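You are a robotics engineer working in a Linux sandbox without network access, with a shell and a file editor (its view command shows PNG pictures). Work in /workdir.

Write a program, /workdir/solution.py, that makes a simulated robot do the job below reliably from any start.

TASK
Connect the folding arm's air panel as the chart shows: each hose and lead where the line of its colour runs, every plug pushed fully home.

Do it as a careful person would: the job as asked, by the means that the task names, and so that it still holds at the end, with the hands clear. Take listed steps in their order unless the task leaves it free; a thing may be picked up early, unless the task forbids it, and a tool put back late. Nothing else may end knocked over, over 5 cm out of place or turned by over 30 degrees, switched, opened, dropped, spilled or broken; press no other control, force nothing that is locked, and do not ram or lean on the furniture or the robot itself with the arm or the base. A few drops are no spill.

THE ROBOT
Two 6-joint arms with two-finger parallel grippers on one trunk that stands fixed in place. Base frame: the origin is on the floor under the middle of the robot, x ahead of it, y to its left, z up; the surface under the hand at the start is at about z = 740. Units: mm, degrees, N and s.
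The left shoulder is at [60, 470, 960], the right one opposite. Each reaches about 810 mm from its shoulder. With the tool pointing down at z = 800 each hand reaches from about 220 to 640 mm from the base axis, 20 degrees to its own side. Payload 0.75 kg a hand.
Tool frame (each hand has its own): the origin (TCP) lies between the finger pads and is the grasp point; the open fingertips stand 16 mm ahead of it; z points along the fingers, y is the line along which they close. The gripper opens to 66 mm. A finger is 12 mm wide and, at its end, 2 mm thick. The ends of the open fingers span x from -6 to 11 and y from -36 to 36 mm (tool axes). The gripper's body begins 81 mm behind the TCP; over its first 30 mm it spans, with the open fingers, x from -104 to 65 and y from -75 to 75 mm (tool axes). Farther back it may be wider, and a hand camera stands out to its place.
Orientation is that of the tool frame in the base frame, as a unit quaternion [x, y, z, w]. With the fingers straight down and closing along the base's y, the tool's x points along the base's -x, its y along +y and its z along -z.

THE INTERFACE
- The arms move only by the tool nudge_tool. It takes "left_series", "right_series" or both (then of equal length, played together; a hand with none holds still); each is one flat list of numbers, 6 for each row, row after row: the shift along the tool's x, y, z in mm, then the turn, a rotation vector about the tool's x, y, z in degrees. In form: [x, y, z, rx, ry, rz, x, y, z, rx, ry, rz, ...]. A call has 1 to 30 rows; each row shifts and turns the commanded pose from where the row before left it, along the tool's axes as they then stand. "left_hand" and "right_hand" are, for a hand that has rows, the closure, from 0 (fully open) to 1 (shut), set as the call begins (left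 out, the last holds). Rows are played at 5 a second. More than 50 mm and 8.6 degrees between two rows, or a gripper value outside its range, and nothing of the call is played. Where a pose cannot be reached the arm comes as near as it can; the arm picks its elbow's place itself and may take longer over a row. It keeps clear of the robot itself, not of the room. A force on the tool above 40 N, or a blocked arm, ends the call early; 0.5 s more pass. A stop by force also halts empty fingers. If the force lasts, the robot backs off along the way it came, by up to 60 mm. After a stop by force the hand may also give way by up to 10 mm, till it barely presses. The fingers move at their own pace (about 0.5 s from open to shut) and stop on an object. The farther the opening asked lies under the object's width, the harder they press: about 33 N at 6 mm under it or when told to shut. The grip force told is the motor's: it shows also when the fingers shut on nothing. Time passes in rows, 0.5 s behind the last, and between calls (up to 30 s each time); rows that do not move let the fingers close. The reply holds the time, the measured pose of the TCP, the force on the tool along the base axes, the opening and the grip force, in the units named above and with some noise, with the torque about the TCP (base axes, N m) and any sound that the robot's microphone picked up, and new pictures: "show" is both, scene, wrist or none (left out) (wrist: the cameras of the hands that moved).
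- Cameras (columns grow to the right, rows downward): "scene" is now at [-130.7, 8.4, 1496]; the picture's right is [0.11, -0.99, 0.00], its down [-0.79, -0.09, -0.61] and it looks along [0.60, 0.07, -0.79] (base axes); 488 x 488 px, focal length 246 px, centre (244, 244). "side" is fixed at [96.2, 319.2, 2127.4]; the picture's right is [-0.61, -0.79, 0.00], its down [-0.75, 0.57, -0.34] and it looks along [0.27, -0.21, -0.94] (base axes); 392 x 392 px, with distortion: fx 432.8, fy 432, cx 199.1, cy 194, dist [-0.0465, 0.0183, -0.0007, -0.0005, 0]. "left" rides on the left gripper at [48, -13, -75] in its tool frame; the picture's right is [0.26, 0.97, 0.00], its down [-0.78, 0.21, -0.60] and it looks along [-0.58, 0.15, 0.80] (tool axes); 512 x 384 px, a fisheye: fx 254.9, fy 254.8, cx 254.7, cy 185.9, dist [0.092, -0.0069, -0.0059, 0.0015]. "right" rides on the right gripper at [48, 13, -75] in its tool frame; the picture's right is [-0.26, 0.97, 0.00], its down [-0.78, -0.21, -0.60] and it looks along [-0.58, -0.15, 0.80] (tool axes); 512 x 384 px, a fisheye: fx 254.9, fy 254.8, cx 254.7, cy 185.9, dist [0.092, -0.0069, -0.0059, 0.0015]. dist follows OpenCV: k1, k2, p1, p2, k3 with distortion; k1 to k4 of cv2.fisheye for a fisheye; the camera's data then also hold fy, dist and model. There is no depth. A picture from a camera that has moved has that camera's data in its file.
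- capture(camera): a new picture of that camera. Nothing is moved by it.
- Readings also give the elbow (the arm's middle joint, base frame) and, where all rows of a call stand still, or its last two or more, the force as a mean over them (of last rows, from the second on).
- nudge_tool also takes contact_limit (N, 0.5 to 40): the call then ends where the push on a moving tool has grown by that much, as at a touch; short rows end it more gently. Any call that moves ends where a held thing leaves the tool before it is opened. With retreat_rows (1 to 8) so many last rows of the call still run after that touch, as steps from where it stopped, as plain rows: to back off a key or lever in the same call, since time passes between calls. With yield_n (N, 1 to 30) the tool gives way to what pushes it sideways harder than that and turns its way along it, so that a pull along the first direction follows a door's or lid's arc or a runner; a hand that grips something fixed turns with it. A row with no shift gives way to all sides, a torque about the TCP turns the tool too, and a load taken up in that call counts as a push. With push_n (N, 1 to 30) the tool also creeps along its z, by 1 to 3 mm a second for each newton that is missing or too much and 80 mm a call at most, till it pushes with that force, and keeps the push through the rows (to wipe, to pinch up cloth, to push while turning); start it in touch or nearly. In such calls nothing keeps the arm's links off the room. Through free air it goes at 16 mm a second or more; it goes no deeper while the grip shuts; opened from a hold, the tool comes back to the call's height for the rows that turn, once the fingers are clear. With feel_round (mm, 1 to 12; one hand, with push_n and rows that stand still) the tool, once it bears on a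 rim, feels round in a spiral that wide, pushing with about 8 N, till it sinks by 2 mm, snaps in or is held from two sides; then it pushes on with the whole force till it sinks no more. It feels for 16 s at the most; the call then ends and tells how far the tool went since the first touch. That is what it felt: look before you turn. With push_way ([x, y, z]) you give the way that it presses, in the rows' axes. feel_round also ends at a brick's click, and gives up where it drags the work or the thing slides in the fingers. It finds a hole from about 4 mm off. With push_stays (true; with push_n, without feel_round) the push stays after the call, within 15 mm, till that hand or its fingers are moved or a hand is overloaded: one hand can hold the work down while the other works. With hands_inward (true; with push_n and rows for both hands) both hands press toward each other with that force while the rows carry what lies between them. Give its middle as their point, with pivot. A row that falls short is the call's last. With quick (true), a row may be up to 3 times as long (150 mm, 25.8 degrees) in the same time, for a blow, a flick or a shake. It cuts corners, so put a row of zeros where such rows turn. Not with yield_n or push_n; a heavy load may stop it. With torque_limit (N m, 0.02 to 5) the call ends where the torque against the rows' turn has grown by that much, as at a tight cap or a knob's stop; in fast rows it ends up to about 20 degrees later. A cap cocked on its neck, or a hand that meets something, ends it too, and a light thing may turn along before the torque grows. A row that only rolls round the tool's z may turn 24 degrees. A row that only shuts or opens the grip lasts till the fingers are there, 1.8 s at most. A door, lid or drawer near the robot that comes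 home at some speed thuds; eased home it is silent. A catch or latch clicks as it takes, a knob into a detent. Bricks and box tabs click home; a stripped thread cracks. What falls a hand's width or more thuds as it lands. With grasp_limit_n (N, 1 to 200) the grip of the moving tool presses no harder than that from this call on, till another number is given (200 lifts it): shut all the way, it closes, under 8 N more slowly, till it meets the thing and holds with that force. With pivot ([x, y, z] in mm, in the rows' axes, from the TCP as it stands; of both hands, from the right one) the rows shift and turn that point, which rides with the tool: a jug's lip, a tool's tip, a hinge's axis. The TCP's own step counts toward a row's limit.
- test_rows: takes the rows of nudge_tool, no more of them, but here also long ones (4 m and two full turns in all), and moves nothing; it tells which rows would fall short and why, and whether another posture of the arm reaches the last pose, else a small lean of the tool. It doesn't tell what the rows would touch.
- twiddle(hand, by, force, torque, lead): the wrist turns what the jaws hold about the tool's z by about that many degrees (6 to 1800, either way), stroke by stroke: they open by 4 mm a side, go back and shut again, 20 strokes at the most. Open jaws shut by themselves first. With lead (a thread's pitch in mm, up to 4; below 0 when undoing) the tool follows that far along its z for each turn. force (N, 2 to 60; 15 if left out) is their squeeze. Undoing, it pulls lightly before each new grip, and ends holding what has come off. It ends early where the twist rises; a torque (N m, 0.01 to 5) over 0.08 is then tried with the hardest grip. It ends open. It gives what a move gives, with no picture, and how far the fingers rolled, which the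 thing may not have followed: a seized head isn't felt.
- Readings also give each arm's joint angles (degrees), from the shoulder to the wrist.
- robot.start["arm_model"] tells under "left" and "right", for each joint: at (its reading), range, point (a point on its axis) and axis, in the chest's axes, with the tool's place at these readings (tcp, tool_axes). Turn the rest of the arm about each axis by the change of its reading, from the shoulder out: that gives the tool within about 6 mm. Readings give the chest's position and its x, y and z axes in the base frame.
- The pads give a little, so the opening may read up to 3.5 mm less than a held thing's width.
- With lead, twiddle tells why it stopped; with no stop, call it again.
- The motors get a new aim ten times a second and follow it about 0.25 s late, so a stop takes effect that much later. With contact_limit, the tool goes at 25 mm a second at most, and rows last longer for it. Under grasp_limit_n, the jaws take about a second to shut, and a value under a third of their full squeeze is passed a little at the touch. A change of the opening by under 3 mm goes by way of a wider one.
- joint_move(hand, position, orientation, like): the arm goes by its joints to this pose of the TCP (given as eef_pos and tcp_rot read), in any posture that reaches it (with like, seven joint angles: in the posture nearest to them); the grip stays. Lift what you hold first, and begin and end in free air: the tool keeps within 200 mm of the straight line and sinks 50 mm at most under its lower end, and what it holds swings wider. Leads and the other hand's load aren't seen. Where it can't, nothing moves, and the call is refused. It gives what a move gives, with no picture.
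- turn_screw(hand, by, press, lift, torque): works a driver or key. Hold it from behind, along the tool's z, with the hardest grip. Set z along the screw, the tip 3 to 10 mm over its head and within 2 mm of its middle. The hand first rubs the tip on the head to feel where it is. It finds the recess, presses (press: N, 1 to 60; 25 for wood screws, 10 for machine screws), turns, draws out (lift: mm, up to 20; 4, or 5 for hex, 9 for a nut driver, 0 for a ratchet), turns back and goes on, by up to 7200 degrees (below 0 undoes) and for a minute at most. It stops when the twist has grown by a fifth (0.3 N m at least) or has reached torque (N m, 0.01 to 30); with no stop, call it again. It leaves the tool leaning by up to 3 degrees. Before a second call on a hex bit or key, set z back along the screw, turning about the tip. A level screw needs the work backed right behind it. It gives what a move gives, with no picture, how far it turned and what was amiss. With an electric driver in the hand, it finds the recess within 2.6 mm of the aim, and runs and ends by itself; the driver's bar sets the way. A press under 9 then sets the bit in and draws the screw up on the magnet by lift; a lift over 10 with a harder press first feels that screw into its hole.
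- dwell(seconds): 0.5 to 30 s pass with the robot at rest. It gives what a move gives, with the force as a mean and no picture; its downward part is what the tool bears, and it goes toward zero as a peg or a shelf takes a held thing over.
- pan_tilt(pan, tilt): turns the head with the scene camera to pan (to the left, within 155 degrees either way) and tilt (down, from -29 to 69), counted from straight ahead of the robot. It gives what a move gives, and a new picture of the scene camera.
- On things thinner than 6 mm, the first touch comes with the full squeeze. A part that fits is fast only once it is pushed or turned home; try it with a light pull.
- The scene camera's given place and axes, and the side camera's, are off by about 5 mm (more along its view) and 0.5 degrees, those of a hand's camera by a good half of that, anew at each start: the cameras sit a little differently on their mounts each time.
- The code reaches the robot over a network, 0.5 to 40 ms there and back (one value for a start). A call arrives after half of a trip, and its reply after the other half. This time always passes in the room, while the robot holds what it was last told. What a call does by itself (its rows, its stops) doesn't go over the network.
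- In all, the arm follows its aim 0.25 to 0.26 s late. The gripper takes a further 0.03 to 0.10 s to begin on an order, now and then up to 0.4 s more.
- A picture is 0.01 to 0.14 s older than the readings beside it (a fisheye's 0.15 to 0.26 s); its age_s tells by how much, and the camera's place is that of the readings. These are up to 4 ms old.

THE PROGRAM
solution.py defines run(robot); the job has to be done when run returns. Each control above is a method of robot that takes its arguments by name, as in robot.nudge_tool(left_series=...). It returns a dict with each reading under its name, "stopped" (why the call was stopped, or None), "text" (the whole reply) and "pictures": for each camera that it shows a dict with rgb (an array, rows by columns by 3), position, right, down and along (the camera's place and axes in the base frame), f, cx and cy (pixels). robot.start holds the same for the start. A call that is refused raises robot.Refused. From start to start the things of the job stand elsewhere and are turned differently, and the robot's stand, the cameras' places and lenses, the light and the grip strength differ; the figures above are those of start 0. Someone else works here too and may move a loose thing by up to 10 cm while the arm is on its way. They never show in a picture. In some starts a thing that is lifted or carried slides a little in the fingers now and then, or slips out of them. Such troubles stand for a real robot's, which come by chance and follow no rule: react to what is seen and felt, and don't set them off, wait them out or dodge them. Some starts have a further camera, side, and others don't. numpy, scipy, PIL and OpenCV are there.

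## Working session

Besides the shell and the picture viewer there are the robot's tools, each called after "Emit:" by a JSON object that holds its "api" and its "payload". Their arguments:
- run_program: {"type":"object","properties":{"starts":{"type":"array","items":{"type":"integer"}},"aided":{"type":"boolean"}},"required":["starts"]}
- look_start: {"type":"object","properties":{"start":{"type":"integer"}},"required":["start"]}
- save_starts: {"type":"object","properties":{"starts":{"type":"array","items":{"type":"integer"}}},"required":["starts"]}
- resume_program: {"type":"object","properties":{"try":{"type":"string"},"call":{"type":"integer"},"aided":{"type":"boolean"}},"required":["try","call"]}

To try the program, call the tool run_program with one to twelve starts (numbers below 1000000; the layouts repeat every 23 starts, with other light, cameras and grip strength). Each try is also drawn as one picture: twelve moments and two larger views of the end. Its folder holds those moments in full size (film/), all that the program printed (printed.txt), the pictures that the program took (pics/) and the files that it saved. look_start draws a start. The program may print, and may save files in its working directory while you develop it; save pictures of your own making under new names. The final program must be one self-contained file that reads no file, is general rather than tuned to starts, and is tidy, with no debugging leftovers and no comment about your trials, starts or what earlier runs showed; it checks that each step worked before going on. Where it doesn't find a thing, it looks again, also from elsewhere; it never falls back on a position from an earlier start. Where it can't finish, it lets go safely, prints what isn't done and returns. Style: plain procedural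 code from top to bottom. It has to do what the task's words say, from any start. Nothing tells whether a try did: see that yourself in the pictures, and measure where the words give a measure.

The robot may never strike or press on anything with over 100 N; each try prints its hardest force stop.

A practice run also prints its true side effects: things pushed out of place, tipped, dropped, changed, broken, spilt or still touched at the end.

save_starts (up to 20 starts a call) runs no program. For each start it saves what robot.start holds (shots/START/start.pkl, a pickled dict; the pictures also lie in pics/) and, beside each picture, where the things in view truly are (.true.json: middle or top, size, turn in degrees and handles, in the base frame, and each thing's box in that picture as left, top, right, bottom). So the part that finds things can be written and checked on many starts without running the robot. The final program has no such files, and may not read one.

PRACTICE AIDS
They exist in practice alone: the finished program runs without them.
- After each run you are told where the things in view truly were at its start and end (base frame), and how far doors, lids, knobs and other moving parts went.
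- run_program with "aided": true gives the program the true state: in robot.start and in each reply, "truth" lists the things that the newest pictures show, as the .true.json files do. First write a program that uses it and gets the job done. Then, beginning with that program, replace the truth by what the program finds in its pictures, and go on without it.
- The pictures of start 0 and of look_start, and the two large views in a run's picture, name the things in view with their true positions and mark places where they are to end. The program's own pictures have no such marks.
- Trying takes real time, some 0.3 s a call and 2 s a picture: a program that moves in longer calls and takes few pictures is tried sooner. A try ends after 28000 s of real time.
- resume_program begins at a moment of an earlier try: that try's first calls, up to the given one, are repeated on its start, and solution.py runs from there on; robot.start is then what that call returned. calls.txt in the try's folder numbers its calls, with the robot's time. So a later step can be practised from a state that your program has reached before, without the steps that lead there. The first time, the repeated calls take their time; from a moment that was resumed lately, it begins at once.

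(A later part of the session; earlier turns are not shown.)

View /workdir/v/s.png

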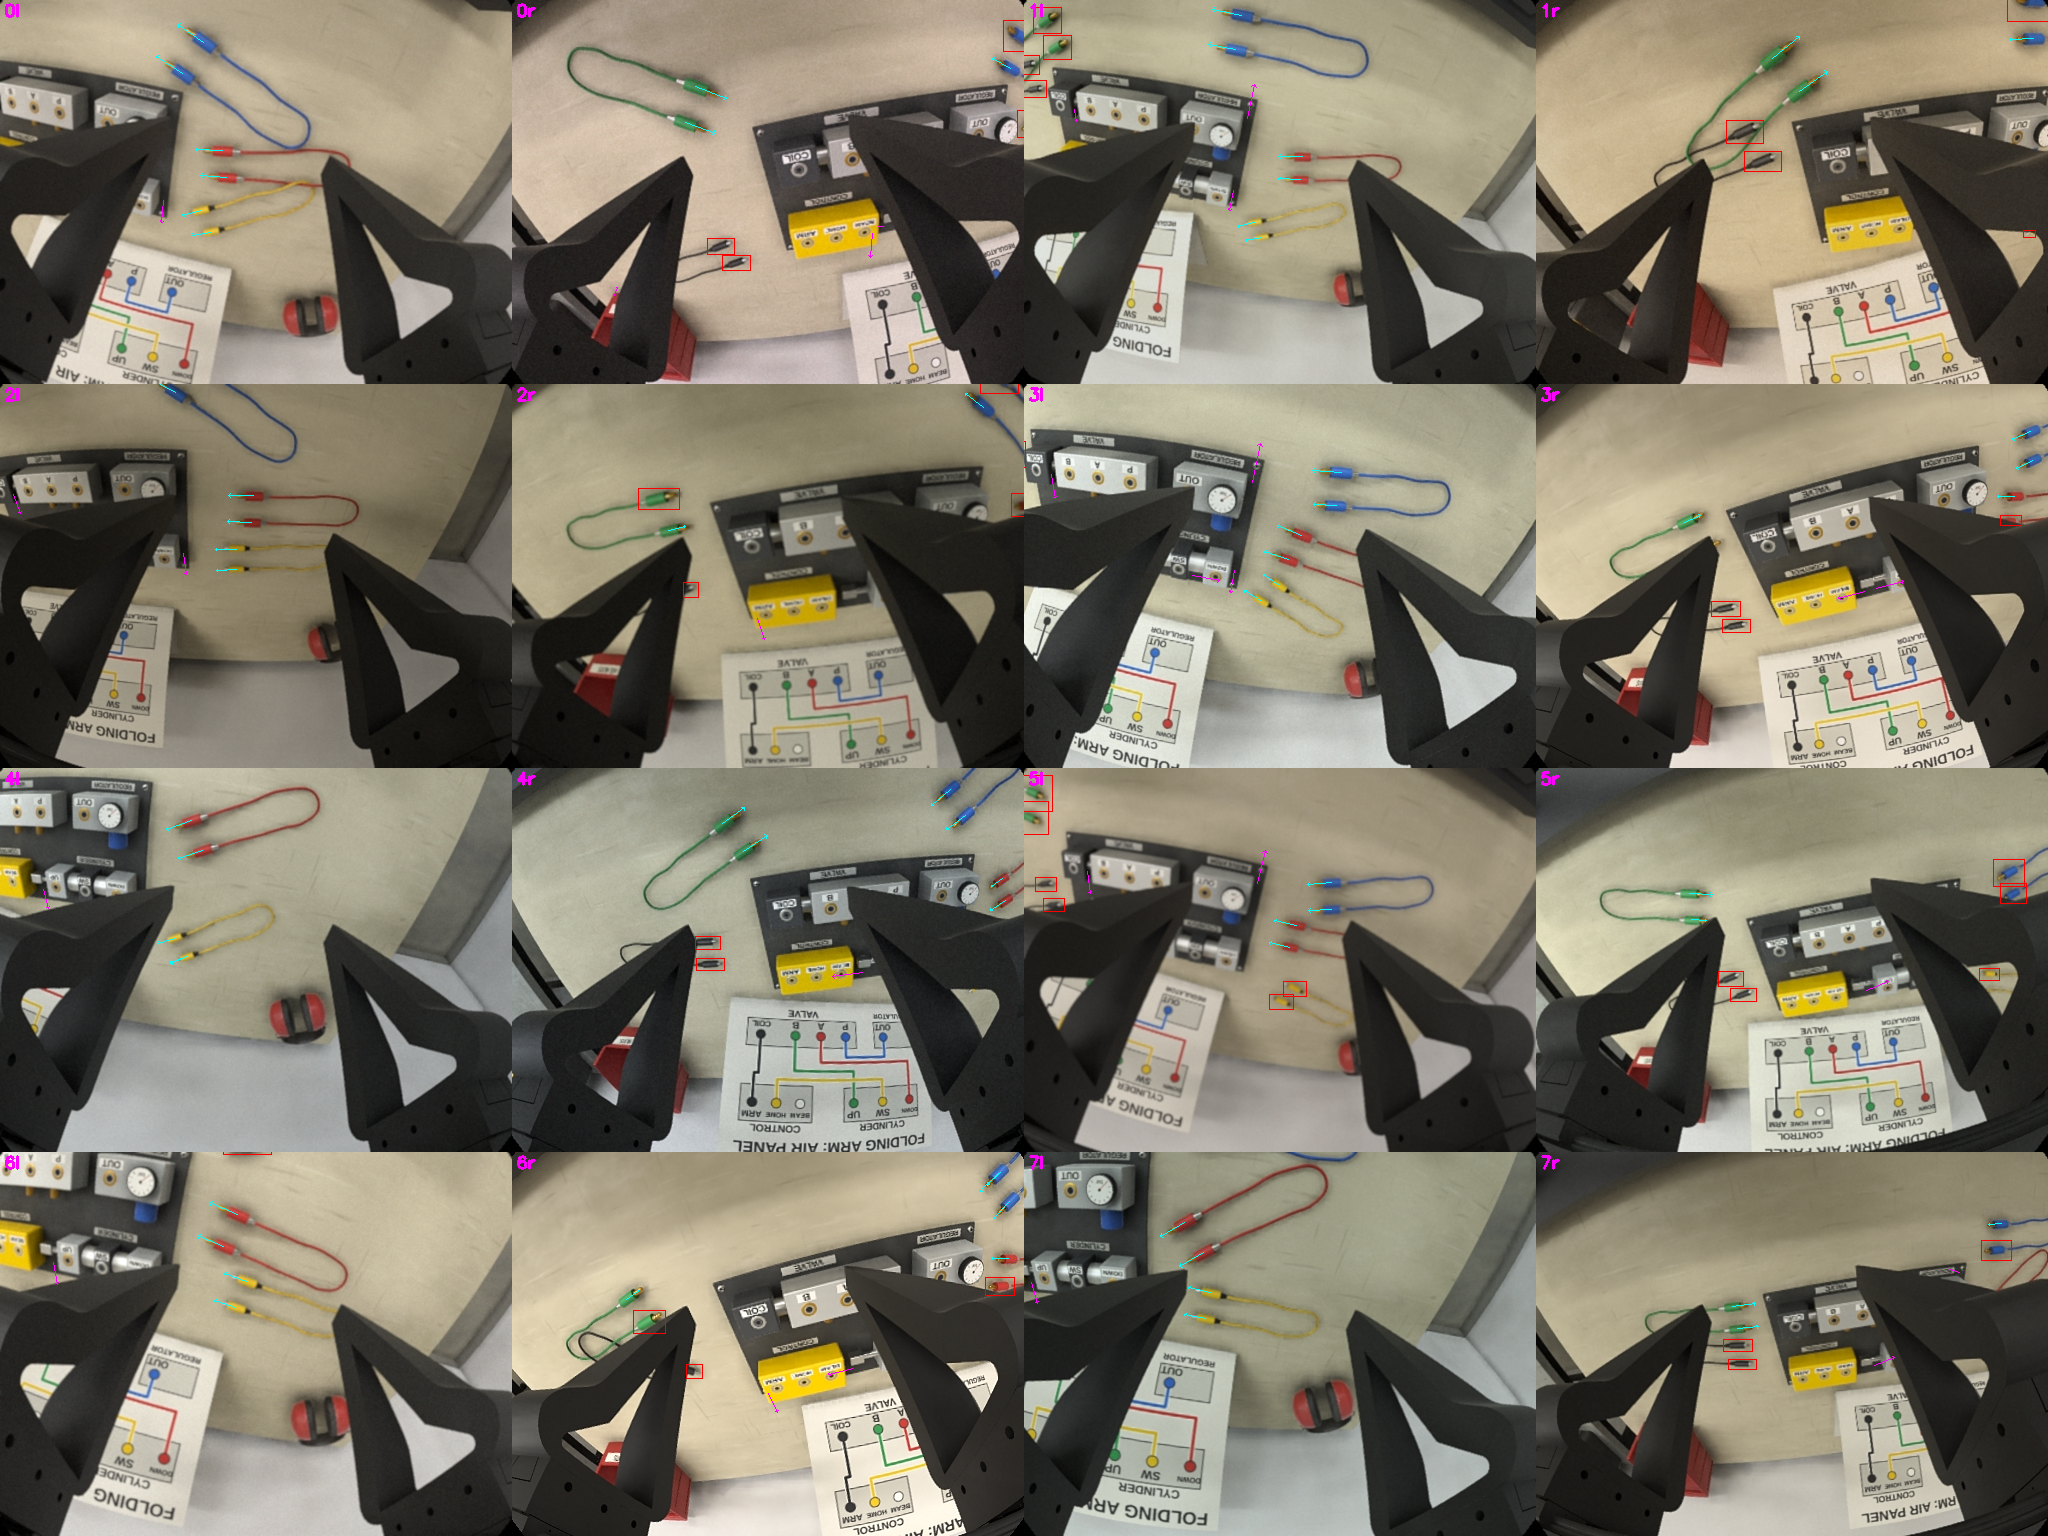

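```bash
cd /workdir; ls -la . src dev runs; cat src/10_motion.py
```

```text
.:
total 68
drwxr-xr-x  9 agent agent  4096 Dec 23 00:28 .
drwxr-xr-x 22 root  root   4096 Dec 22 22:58 ..
drwxr-xr-x  2 agent agent  4096 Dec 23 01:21 dev
drwxr-xr-x  2 agent agent  4096 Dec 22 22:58 pics
drwxr-xr-x  9 agent agent  4096 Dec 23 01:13 runs
drwxr-xr-x 42 agent agent  4096 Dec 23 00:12 shots
-rw-r--r--  1 agent agent 30640 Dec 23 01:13 solution.py
drwxr-xr-x  2 agent agent  4096 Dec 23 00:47 src
drwxr-xr-x  3 agent agent  4096 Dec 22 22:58 start0
drwxr-xr-x  2 agent agent  4096 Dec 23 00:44 v

dev:
total 136
drwxr-xr-x 2 agent agent 4096 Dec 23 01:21 .
drwxr-xr-x 9 agent agent 4096 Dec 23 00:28 ..
-rw-r--r-- 1 agent agent  963 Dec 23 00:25 a1.py
-rw-r--r-- 1 agent agent  809 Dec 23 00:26 a2.py
-rw-r--r-- 1 agent agent  910 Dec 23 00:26 a3.py
-rw-r--r-- 1 agent agent 3507 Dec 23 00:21 ba0.py
-rw-r--r-- 1 agent agent  891 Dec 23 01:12 cal.py
-rw-r--r-- 1 agent agent 2791 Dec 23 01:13 cal2.py
-rw-r--r-- 1 agent agent 1163 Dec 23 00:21 cam.py
-rw-r--r-- 1 agent agent 1538 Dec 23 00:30 col.py
-rw-r--r-- 1 agent agent  362 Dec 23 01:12 crop.py
-rw-r--r-- 1 agent agent 2271 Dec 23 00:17 ex1.py
-rw-r--r-- 1 agent agent 1246 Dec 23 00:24 ex2.py
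-rw-r--r-- 1 agent agent 1885 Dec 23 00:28 ex3.py
-rw-r--r-- 1 agent agent 1809 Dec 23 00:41 ex4.py
-rw-r--r-- 1 agent agent 1184 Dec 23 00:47 ex5.py
-rw-r--r-- 1 agent agent  653 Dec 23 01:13 ex6.py
-rw-r--r-- 1 agent agent 2668 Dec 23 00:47 exl.py
-rw-r--r-- 1 agent agent 3750 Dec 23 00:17 exlib.py
-rw-r--r-- 1 agent agent 1184 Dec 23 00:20 jm.py
-rwxr-xr-x 1 agent agent   99 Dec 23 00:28 p.sh
-rw-r--r-- 1 agent agent 3214 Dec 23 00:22 pan.py
-rw-r--r-- 1 agent agent 1900 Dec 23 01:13 rec.py
-rw-r--r-- 1 agent agent 1132 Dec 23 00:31 t1.py
-rw-r--r-- 1 agent agent 1203 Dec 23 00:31 t2.py
-rw-r--r-- 1 agent agent 1222 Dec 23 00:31 t3.py
-rw-r--r-- 1 agent agent  444 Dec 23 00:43 t4.py
-rw-r--r-- 1 agent agent  659 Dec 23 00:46 t5.py
-rw-r--r-- 1 agent agent 1382 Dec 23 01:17 t6.py
-rw-r--r-- 1 agent agent  339 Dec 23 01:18 t7.py
-rw-r--r-- 1 agent agent 2181 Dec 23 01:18 t8.py
-rw-r--r-- 1 agent agent 1738 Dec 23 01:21 t9.py
-rw-r--r-- 1 agent agent 1746 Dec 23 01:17 tools.py
-rw-r--r-- 1 agent agent 1090 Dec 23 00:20 view.py

runs:
total 36
drwxr-xr-x 9 agent agent 4096 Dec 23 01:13 .
drwxr-xr-x 9 agent agent 4096 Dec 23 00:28 ..
drwxr-xr-x 4 agent agent 4096 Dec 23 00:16 003_start0
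drwxr-xr-x 4 agent agent 4096 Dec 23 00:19 004_start0
drwxr-xr-x 4 agent agent 4096 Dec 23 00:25 005_start0
drwxr-xr-x 4 agent agent 4096 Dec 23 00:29 006_start0
drwxr-xr-x 4 agent agent 4096 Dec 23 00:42 007_start0
drwxr-xr-x 4 agent agent 4096 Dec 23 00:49 008_start0
drwxr-xr-x 4 agent agent 4096 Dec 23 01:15 009_start0

src:
total 44
drwxr-xr-x 2 agent agent 4096 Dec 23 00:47 .
drwxr-xr-x 9 agent agent 4096 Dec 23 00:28 ..
-rw-r--r-- 1 agent agent 8034 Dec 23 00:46 10_motion.py
-rw-r--r-- 1 agent agent 2921 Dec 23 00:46 20_camera.py
-rw-r--r-- 1 agent agent 9672 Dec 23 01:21 30_plugs.py
-rw-r--r-- 1 agent agent 6161 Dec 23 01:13 40_panel.py
-rw-r--r-- 1 agent agent 1760 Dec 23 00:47 60_survey.py
import itertools

import cv2
import numpy as np
from scipy import ndimage
from scipy.optimize import least_squares
from scipy.spatial.transform import Rotation

UP = np.array([0.0, 0.0, 1.0])
TABLE_Z = 740.0

# ---------------------------------------------------------------- arms

SIGN = {"left": -1, "right": 1}
UPPER_ARM, FOREARM, HAND = np.array([59.55, 0.0, 300.0]), 300.0, 199.7
TOOL_AT_ZERO = np.array([[0.0, 0, 1], [0, 1, 0], [-1, 0, 0]])
JOINT_RANGE = np.array([[-170, 170], [-98, 66], [28, 172], [-170, 170], [-100, 120], [-172, 172]])


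def unit(v):
    return v / (np.linalg.norm(v, axis=-1, keepdims=True) + 1e-12)


def turn(axis, degrees):
    c, s = np.cos(np.radians(degrees)), np.sin(np.radians(degrees))
    rows = {"x": [[1, 0, 0], [0, c, -s], [0, s, c]],
            "y": [[c, 0, s], [0, 1, 0], [-s, 0, c]],
            "z": [[c, -s, 0], [s, c, 0], [0, 0, 1]]}
    return np.array(rows[axis])


def spin(vector):
    return Rotation.from_rotvec(vector, degrees=True).as_matrix()


def spin_of(matrix):
    return Rotation.from_matrix(matrix).as_rotvec(degrees=True)


def bearing(v):
    return np.degrees(np.arctan2(v[1], v[0]))


def leaning(heading, lean, camera_on_top=False):
    """Tool axes for fingers that point down and lean toward a heading."""
    axes = turn("z", heading) @ turn("y", 180 - lean)
    return axes @ turn("z", 180) if camera_on_top else axes


def shoulder(side):
    return np.array([60.0, -470.0 * SIGN[side], 960.0])


def forward(side, q):
    s = SIGN[side]
    upper = turn("z", s * q[0]) @ turn("y", q[1])
    fore = upper @ turn("y", q[2] - 90)
    axes = fore @ turn("x", s * q[3]) @ turn("y", q[4]) @ turn("x", s * q[5]) @ TOOL_AT_ZERO
    return shoulder(side) + upper @ UPPER_ARM + FOREARM * fore[:, 0] + HAND * axes[:, 2], axes


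def inverse(side, place, axes):
    """Joint angles for a tool pose, or None where it is out of reach."""
    s = SIGN[side]
    wrist = place - HAND * axes[:, 2] - shoulder(side)
    span, upper = np.linalg.norm(wrist), np.linalg.norm(UPPER_ARM)
    if not 100 < span < upper + FOREARM:
        return None
    rise = np.degrees(np.arcsin(wrist[2] / span))
    upper_rise = rise + np.degrees(np.arccos((upper**2 + span**2 - FOREARM**2) / (2 * upper * span)))
    fore_rise = rise - np.degrees(np.arccos((FOREARM**2 + span**2 - upper**2) / (2 * FOREARM * span)))
    lift = np.degrees(np.arctan2(UPPER_ARM[2], UPPER_ARM[0])) - upper_rise
    m = (turn("z", bearing(wrist)) @ turn("y", -fore_rise)).T @ axes @ TOOL_AT_ZERO.T
    roll, pitch, twist = np.degrees([np.arctan2(m[1, 0], -m[2, 0]), np.arccos(np.clip(m[0, 0], -1, 1)),
                                     np.arctan2(m[0, 1], m[0, 2])])
    return np.array([s * bearing(wrist), lift, 90 - fore_rise - lift, s * roll, pitch, s * twist])


def in_range(q):
    return q is not None and np.all(q > JOINT_RANGE[:, 0]) and np.all(q < JOINT_RANGE[:, 1])


def jacobian(side, q):
    """Tool shift in mm for each degree of each joint."""
    place = forward(side, q)[0]
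    return np.array([(forward(side, q + 0.01 * e)[0] - place) / 0.01 for e in np.eye(6)]).T


def read_joints(reading, side):
    """The joint readings, sharpened by the finer reading of the tool's place."""
    q = np.array(reading[side + "_joint angles"], float)[[0, 1, 3, 4, 5, 6]]
    miss = np.array(reading[side + "_eef_pos"]) - forward(side, q)[0]
    j = jacobian(side, q)
    return q + j.T @ np.linalg.solve(j @ j.T + 2 * np.eye(3), miss)


def joints(job, side):
    """The true joint angles: the readings with the offsets that the calibration found."""
    return read_joints(job["reading"], side) + job[side]["offset"]


def tool(job, side):
    return forward(side, joints(job, side))


def send(job, side, aims, still=1, **options):
    """Play aims for the joint readings as rows of the tool. Gives the reason of a stop, or None."""
    arm = job[side]
    rows, reached = [], []
    last = arm["aim"]
    for aim in list(aims) + [aims[-1] if len(aims) else last] * still:
        (p0, r0), (p1, r1) = forward(side, last), forward(side, aim)
        parts = int(max(np.linalg.norm(p1 - p0) / 42, np.linalg.norm(spin_of(r0.T @ r1)) / 7.8)) + 1
        for k in range(1, parts + 1):
            q = last + (aim - last) * k / parts
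            p1, r1 = forward(side, q)
            rows.append(np.r_[r0.T @ (p1 - p0), spin_of(r0.T @ r1)])
            reached.append(q)
            p0, r0 = p1, r1
        last = aim
    for first in range(0, len(rows), 30):
        reading = job["robot"].nudge_tool(**{side + "_series": np.ravel(rows[first:first + 30]).tolist(),
                                             side + "_hand": arm["closure"]}, **options)
        job["reading"] = reading
        job["heard"] += reading["text"]
        arm["aim"] = reached[:first + 30][-1]
        stop = reading["stopped"] or any("out of reach" in name for name in reading) and "out of reach"
        if stop:
            arm["aim"] = read_joints(reading, side) + arm["lag"]
            return stop
    return None


def follow(job, side, path, learn=True, **options):
    """Move through joint postures, leading each joint by the lag that its friction causes."""
    arm = job[side]
    last = joints(job, side)
    lead = np.clip(arm["aim"] + arm["offset"] - last, arm["lag"] - arm["play"], arm["lag"] + arm["play"])
    moved = np.zeros(6, bool)
    anchor, aims = last.copy(), []
    for q in path:
        moving = np.abs(q - anchor) > 0.03
        lead = np.where(moving, arm["lag"] + arm["play"] * np.sign(q - anchor), lead)
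        anchor = np.where(moving, q, anchor)
        moved |= moving
        aims.append(q + lead - arm["offset"])
    stop = send(job, side, aims, **options)
    if learn and not stop:
        arm["lag"] = arm["lag"] + moved * LEARNING * np.clip(path[-1] - joints(job, side), -0.8, 0.8)
    return stop


LEARNING = np.array([0.5, 0.8, 0.6, 0.2, 0.4, 0.2])


def straight_path(side, q, place, axes, step):
    """Joint postures along a straight line of the tool, or None where the arm cannot follow it."""
    p0, r0 = forward(side, q)
    swing = spin_of(r0.T @ axes)
    count = int(max(np.linalg.norm(place - p0) / step, np.linalg.norm(swing) / 7)) + 1
    path = []
    for k in range(1, count + 1):
        nxt = inverse(side, p0 + (place - p0) * k / count, r0 @ spin(swing * k / count))
        if nxt is None or np.abs(nxt - q).max() > 40:
            return None
        path.append(nxt)
        q = nxt
    return path


def slide(job, side, place, axes=None, step=25, **options):
    axes = tool(job, side)[1] if axes is None else axes
    path = straight_path(side, joints(job, side), place, axes, step)
    return "out of reach" if path is None else follow(job, side, path, **options)


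def swing_path(side, q0, q1):
    (p0, r0), (p1, r1) = forward(side, q0), forward(side, q1)
    count = int(max(np.linalg.norm(p1 - p0) / 25, np.abs(q1 - q0).max() / 6)) + 1
    return [q0 + (q1 - q0) * k / count for k in range(1, count + 1)]


def grip(job, side, opening):
    job[side]["closure"] = float(np.clip(1 - opening / 66, 0, 1))
    send(job, side, [], still=4)
    return job["reading"][side + "_opening"]


def new_job(robot):
    job = {"robot": robot, "reading": robot.start, "heard": "", "sightings": []}
    for side in SIGN:
        job[side] = {"aim": read_joints(robot.start, side), "closure": 0.0,
                     "offset": np.zeros(6), "mount": np.zeros(6),
                     "lag": np.array([0, -1.3, -0.35, 0, -0.15, 0]),
                     "play": np.array([0.17, 1.15, 0.45, 0.2, 0.15, 0.15])}
    return job


def take_aim(job, side, q):
    """Command a posture outright, so that the arm's aim is known exactly."""
    aim = q - job[side]["offset"] + job[side]["lag"]
    place, axes = forward(side, aim)
    job["reading"] = job["robot"].joint_move(hand=side, position=place.tolist(), like=np.insert(aim, 2, 0).tolist(),
                                             orientation=Rotation.from_matrix(axes).as_quat().tolist())
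    job[side]["aim"] = aim
```

```bash
cd /workdir; cat src/20_camera.py src/30_plugs.py
```

```text
# ---------------------------------------------------------------- cameras


def view_of(picture):
    view = dict(picture)
    u, _, v = np.linalg.svd(np.array([picture["right"], picture["down"], picture["along"]], float).T)
    view["axes"] = u @ v
    view["position"] = np.array(picture["position"], float)
    view["image"] = np.asarray(picture["rgb"], np.float32)
    return view


def true_view(side, view, q, offset, mount):
    """A hand camera's view as it truly is, for so much offset of the joints and of its mount."""
    (p0, r0), (p1, r1) = forward(side, q), forward(side, q + offset)
    return dict(view, position=p1 + r1 @ ((view["position"] - p0) @ r0 + mount[:3]),
                axes=r1 @ spin(mount[3:]) @ r0.T @ view["axes"])


def look(job, camera):
    view = view_of(job["robot"].capture(camera=camera)["pictures"][camera])
    if camera in SIGN:
        given = {key: value for key, value in view.items() if key not in ("image", "rgb")}
        q = read_joints(job["reading"], camera)
        view = true_view(camera, dict(view, taken=(camera, given, q)), q, job[camera]["offset"], job[camera]["mount"])
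    return view


def lens(view, angle):
    k, a2 = view["dist"], angle * angle
    return 1 + a2 * (k[0] + a2 * (k[1] + a2 * (k[2] + a2 * k[3])))


def project(view, points):
    p = (points - view["position"]) @ view["axes"]
    if view.get("model") == "fisheye":
        off = np.hypot(p[..., 0], p[..., 1]) + 1e-9
        angle = np.minimum(np.arctan2(off, p[..., 2]), 1.5)
        scale = angle * lens(view, angle) / off
    else:
        scale = 1 / np.maximum(p[..., 2], 1e-3)
    return np.stack([view["cx"] + view["f"] * scale * p[..., 0],
                     view["cy"] + view.get("fy", view["f"]) * scale * p[..., 1]], -1)


def sight(view, pixels):
    """Directions in which pixels of a hand's camera look."""
    xy = (np.asarray(pixels, float) - [view["cx"], view["cy"]]) / [view["f"], view["fy"]]
    off = np.linalg.norm(xy, axis=-1, keepdims=True) + 1e-9
    angle = off
    for _ in range(10):
        angle = off / lens(view, angle)
    return np.concatenate([xy / off * np.sin(angle), np.cos(angle)], -1) @ view["axes"].T


def read(image, pixels):
    pixels = pixels.astype(np.float32)
    return cv2.remap(image, pixels[..., 0], pixels[..., 1], cv2.INTER_LINEAR)


def in_picture(view, pixels, margin=3):
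    height, width = view["image"].shape[:2]
    return np.all((pixels > margin) & (pixels < np.array([width, height]) - 1 - margin), axis=-1)


def level_grid(centre, reach, step):
    """Points of a level square: rows run along x, columns along y."""
    ticks = np.arange(-int(reach / step), int(reach / step) + 1) * step
    x, y = np.meshgrid(ticks, ticks, indexing="ij")
    return centre + np.stack([x, y, 0 * x], -1)


def moved_view(view, change):
    return dict(view, position=view["position"] + change[:3], axes=spin(change[3:]) @ view["axes"])


# ---------------------------------------------------------------- plugs
# A plug is given by the middle of its barrel's front face and by its axis, which points along the pin.

BARREL, TAIL = 28.0, 10.0
HOSE, LEAD = {"radius": 7.5, "pin": 14.0}, {"radius": 6.5, "pin": 10.0}
KIND = {"red": HOSE, "green": HOSE, "blue": HOSE, "yellow": LEAD, "black": LEAD}
# Tints beside that of the table: log(red / green), log(blue / green).
TINT = {"red": (0.95, 0.03), "green": (-0.7, -0.35), "blue": (-0.54, 0.69), "yellow": (0.12, -0.95),
        "brass": (0.25, -0.8)}


def table_colour(view):
    points = level_grid(np.array([480.0, 0, TABLE_Z]), 500, 6).reshape(-1, 3)
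    pixels = project(view, points[(points[:, 0] > 270) & (points[:, 0] < 720)])
    colours = read(view["image"], pixels[in_picture(view, pixels, 20)][None])[0] + 4
    tint = np.log(colours / colours[:, 1:2])
    colours = colours[(np.abs(tint[:, 0] - 0.07) < 0.2) & (np.abs(tint[:, 2] + 0.22) < 0.17)]
    return np.median(colours[colours[:, 1] >= 0.7 * np.percentile(colours[:, 1], 80)], axis=0)


def likeness(view, colour):
    """For each pixel, from 0 to 1, how well it matches a colour."""
    if colour not in view:
        light = np.log((cv2.GaussianBlur(view["image"], (0, 0), 0.7) + 4) / view["table"]).astype(np.float32)
        a, b = light[..., 0] - light[..., 1], light[..., 2] - light[..., 1]
        if colour == "black":
            match = np.clip((-light.max(2) - 0.55) / 0.4, 0, 1) * np.clip((0.4 - np.hypot(a, b - 0.08)) / 0.15, 0, 1)
        else:
            ta, tb = TINT[colour]
            size = np.hypot(ta, tb)
            along, across = (a * ta + b * tb) / size**2, np.abs(a * tb - b * ta) / size**2
            match = np.clip((along - 0.2) / 0.4, 0, 1) * np.clip((0.2 + 0.4 * along - across) / 0.15, 0, 1)
        view[colour] = match.astype(np.float32)
    return view[colour]


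def outline(eye, face, axis, radius):
    """Points on the outline of barrels as seen from a place, and the outward direction at each."""
    face, axis = face[..., None, :], axis[..., None, :]
    height = np.sum((eye - face) * axis, -1, keepdims=True)
    toward = eye - face - height * axis
    cos = np.minimum(radius / np.linalg.norm(toward, axis=-1, keepdims=True), 0.9)
    toward = unit(toward)
    across = np.cross(axis, toward)
    points, normals = [], []
    for hand in (-1, 1):
        normal = cos * toward + hand * np.sqrt(1 - cos**2) * across
        points.append(face + radius * normal - np.linspace(2, BARREL - 2, 12)[:, None] * axis)
        normals.append(normal + 0 * points[-1])
    ends = ((face, axis, height, [-56, -46, -36, -12, 12, 36, 46, 56]),
            (face - BARREL * axis, -axis, -BARREL - height, [-60, -55, -50, -45, 45, 50, 55, 60]))
    for end, outward, beyond, angles in ends:
        angles = np.radians(angles)[:, None]
        rim = -np.cos(angles) * np.clip(beyond * cos / radius / 0.3, -1, 1) * toward + np.sin(angles) * across
        points.append(end + radius * rim)
        sight_line = unit(points[-1] - eye)
        normals.append(unit(outward - np.sum(outward * sight_line, -1, keepdims=True) * sight_line))
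    return np.concatenate(points, -2), np.concatenate(normals, -2)


def cover(view, colour, face, axis):
    """For many guessed poses: how much the colour fills the barrel and ends at its outline."""
    points, normals = outline(view["position"], face, axis, KIND[colour]["radius"])
    match = likeness(view, colour)
    inside, outside = (read(match, project(view, points + k * normals)) for k in (-2.0, 2.0))
    return (inside - outside).mean(-1)


def find_edges(view, colour, face, axis, reach):
    """Near each point of a barrel's outline, the pixel at which its colour ends."""
    points, normals = outline(view["position"], face, axis, KIND[colour]["radius"])
    pixels = project(view, points)
    outward = unit(project(view, points + 0.1 * normals) - pixels)
    steps = np.arange(-reach - 2.5, reach + 2.6, 0.25)
    line = pixels[:, None] + steps[:, None] * outward[:, None]
    profile = np.mean([read(view["image"], line + k * outward[:, None, ::-1] * [1, -1]) for k in (-1, 0, 1)], axis=0)
    match = read(likeness(view, colour), line)
    drop = match[:, :-20] - match[:, 20:]
    slope = np.linalg.norm(ndimage.gaussian_filter1d(profile, 2.8, axis=1, order=1), axis=2)[:, 10:-10]
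    best = np.argmax(np.sqrt(slope) * drop * np.exp(-0.5 * (steps[10:-10] / reach)**2), axis=1)
    rows, light = np.arange(len(points)), profile**2
    share = np.einsum("nsc,nc->ns", light, unit(light[rows, best + 18] - light[rows, best + 2]))
    rise = ndimage.gaussian_filter1d(share, 2.8, axis=1, order=1)[:, 10:-10]
    for _ in range(5):
        best = np.clip(best, 1, rise.shape[1] - 2)
        before, top, after = (rise[rows, best + k] for k in (-1, 0, 1))
        offset = steps[10:-10][best] + 0.125 * (after - before) / np.maximum(2 * top - before - after, 1e-6)
        found = (top >= np.maximum(before, after)) & (slope[rows, best] > 1) & (drop[rows, best] > 0.35)
        best = best + np.argmax([before, top, after], axis=0) - 1
    return pixels + offset[:, None] * outward, outward, found & in_picture(view, pixels)


def fit_plug(views, colour, face, axis, doubt):
    """Fit a plug's outline to pictures. doubt(face, axis) gives the misfit with what is known besides.
    Gives the face, the axis and the share of the outline that was confirmed."""
    radius = KIND[colour]["radius"]
    tilts = np.linalg.svd(axis[None])[2][1:]
    middle = face - BARREL / 2 * axis

    def pose(x):
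        turned = unit(axis + x[3:] @ tilts / 20)
        return middle + x[:3] + BARREL / 2 * turned, turned

    def gaps(x):
        return np.concatenate([
            np.sum((project(view, outline(view["position"], *pose(x), radius)[0]) - spot) * outward, -1)[found]
            for view, (spot, outward, found) in zip(views, edges)])

    def misfit(x):
        gap = gaps(x)
        return np.r_[np.sign(gap) * np.sqrt(np.log1p((gap / slack)**2)) * slack / 0.35, doubt(*pose(x))]

    x = np.zeros(5)
    for reach, slack in ((5, 2.0), (3, 1.0), (2, 0.5)):
        edges = [find_edges(view, colour, *pose(x), reach) for view in views]
        x = least_squares(misfit, x, max_nfev=15).x
    return (*pose(x), np.sum(np.abs(gaps(x)) < 0.9) / (40 * len(views)))



def pointing(view, colour, face, axis):
    """Evidence, from -2 to 2, that the pin is at the front of guessed poses and the cable at their rear."""
    across = unit(np.cross(axis, face - view["position"]))

    def along(name, distances, spread):
        points = np.array([[face + d * axis + k * across for k in spread] for d in distances])
        pixels = project(view, points).reshape(len(distances) * len(spread), -1, 2)
        return read(likeness(view, name), pixels).reshape(points.shape[:-1]).max(1).mean(0)

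    near, far = np.array([4.0, 6, 8]), TAIL + np.array([5.0, 8, 11, 14])
    if KIND[colour] is HOSE:
        mark = along("brass", near + 3, [-1, 1]) - along("brass", -BARREL - near - 3, [-1, 1])
    else:
        mark = along("black", -BARREL - near, [-1, 1]) - along("black", near + 1, [0])
    spread = np.arange(-3, 3.1, 1.0)
    return mark + along(colour, -BARREL - far, spread) - along(colour, far, spread)


def level(heading, dip=0.0):
    heading, dip = np.radians(heading), np.radians(dip)
    return np.stack([np.cos(heading) * np.cos(dip), np.sin(heading) * np.cos(dip), -np.sin(dip) + 0 * heading], -1)


def find_plugs(view, colour, wanted):
    """The plugs of a colour in a hand camera's view, the clearest first. wanted(points) tells where one may be."""
    radius = KIND[colour]["radius"]
    lying = TABLE_Z + radius
    depth = cv2.GaussianBlur(cv2.distanceTransform(np.uint8(likeness(view, colour) > 0.5), cv2.DIST_L2, 5), (0, 0), 1)
    rows, columns = np.nonzero((depth > 2.5) & (depth == cv2.dilate(depth, np.ones((9, 9)))))
    rays = sight(view, np.stack([columns, rows], -1))
    ranges = (lying - view["position"][2]) / np.minimum(rays[:, 2], -0.01)
    girth = depth[rows, columns] * ranges / view["f"] / radius
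    shift, heading, dip, rise = (a.ravel() for a in np.meshgrid([-7.0, -3.5, 0, 3.5, 7], np.arange(0, 360, 10.0),
                                                                [0, 30], [0, 20, 45]))
    possible = (dip == 0) | (rise == 20)
    shift, rise, axes = shift[possible], rise[possible], level(heading, dip)[possible]
    plugs = []
    for k in np.argsort(np.abs(girth - 0.9))[:40]:
        middles = view["position"] + rays[k] * (ranges[k] + rise / rays[k, 2])[:, None] + shift[:, None] * axes
        if not 0.5 < girth[k] < 1.9 or not wanted(middles).any():
            continue
        faces = middles + BARREL / 2 * axes
        score = cover(view, colour, faces, axes) * wanted(middles) - 0.03 * (rise > 0)
        face, axis = faces[score.argmax()], axes[score.argmax()]
        if score.max() < 0.45 or any(np.linalg.norm(middle_of(plug) - middles[score.argmax()]) < 12 for plug in plugs):
            continue
        sense = pointing(view, colour, face[None], axis[None])[0]
        if sense < 0:
            face, axis = face - BARREL * axis, -axis
        face, axis, share = fit_plug([view], colour, face, axis,
                                     lambda f, a: np.array([(f[2] - lying) / 15, a[2] / 0.15]))
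        sense = pointing(view, colour, face[None], axis[None])[0]
        if share > 0.5 and sense > 0.25:
            plugs.append({"colour": colour, "face": face, "axis": axis, "share": share, "sense": sense})
    return sorted(plugs, key=lambda plug: -plug["share"])


def middle_of(plug):
    return plug["face"] - BARREL / 2 * plug["axis"]
```

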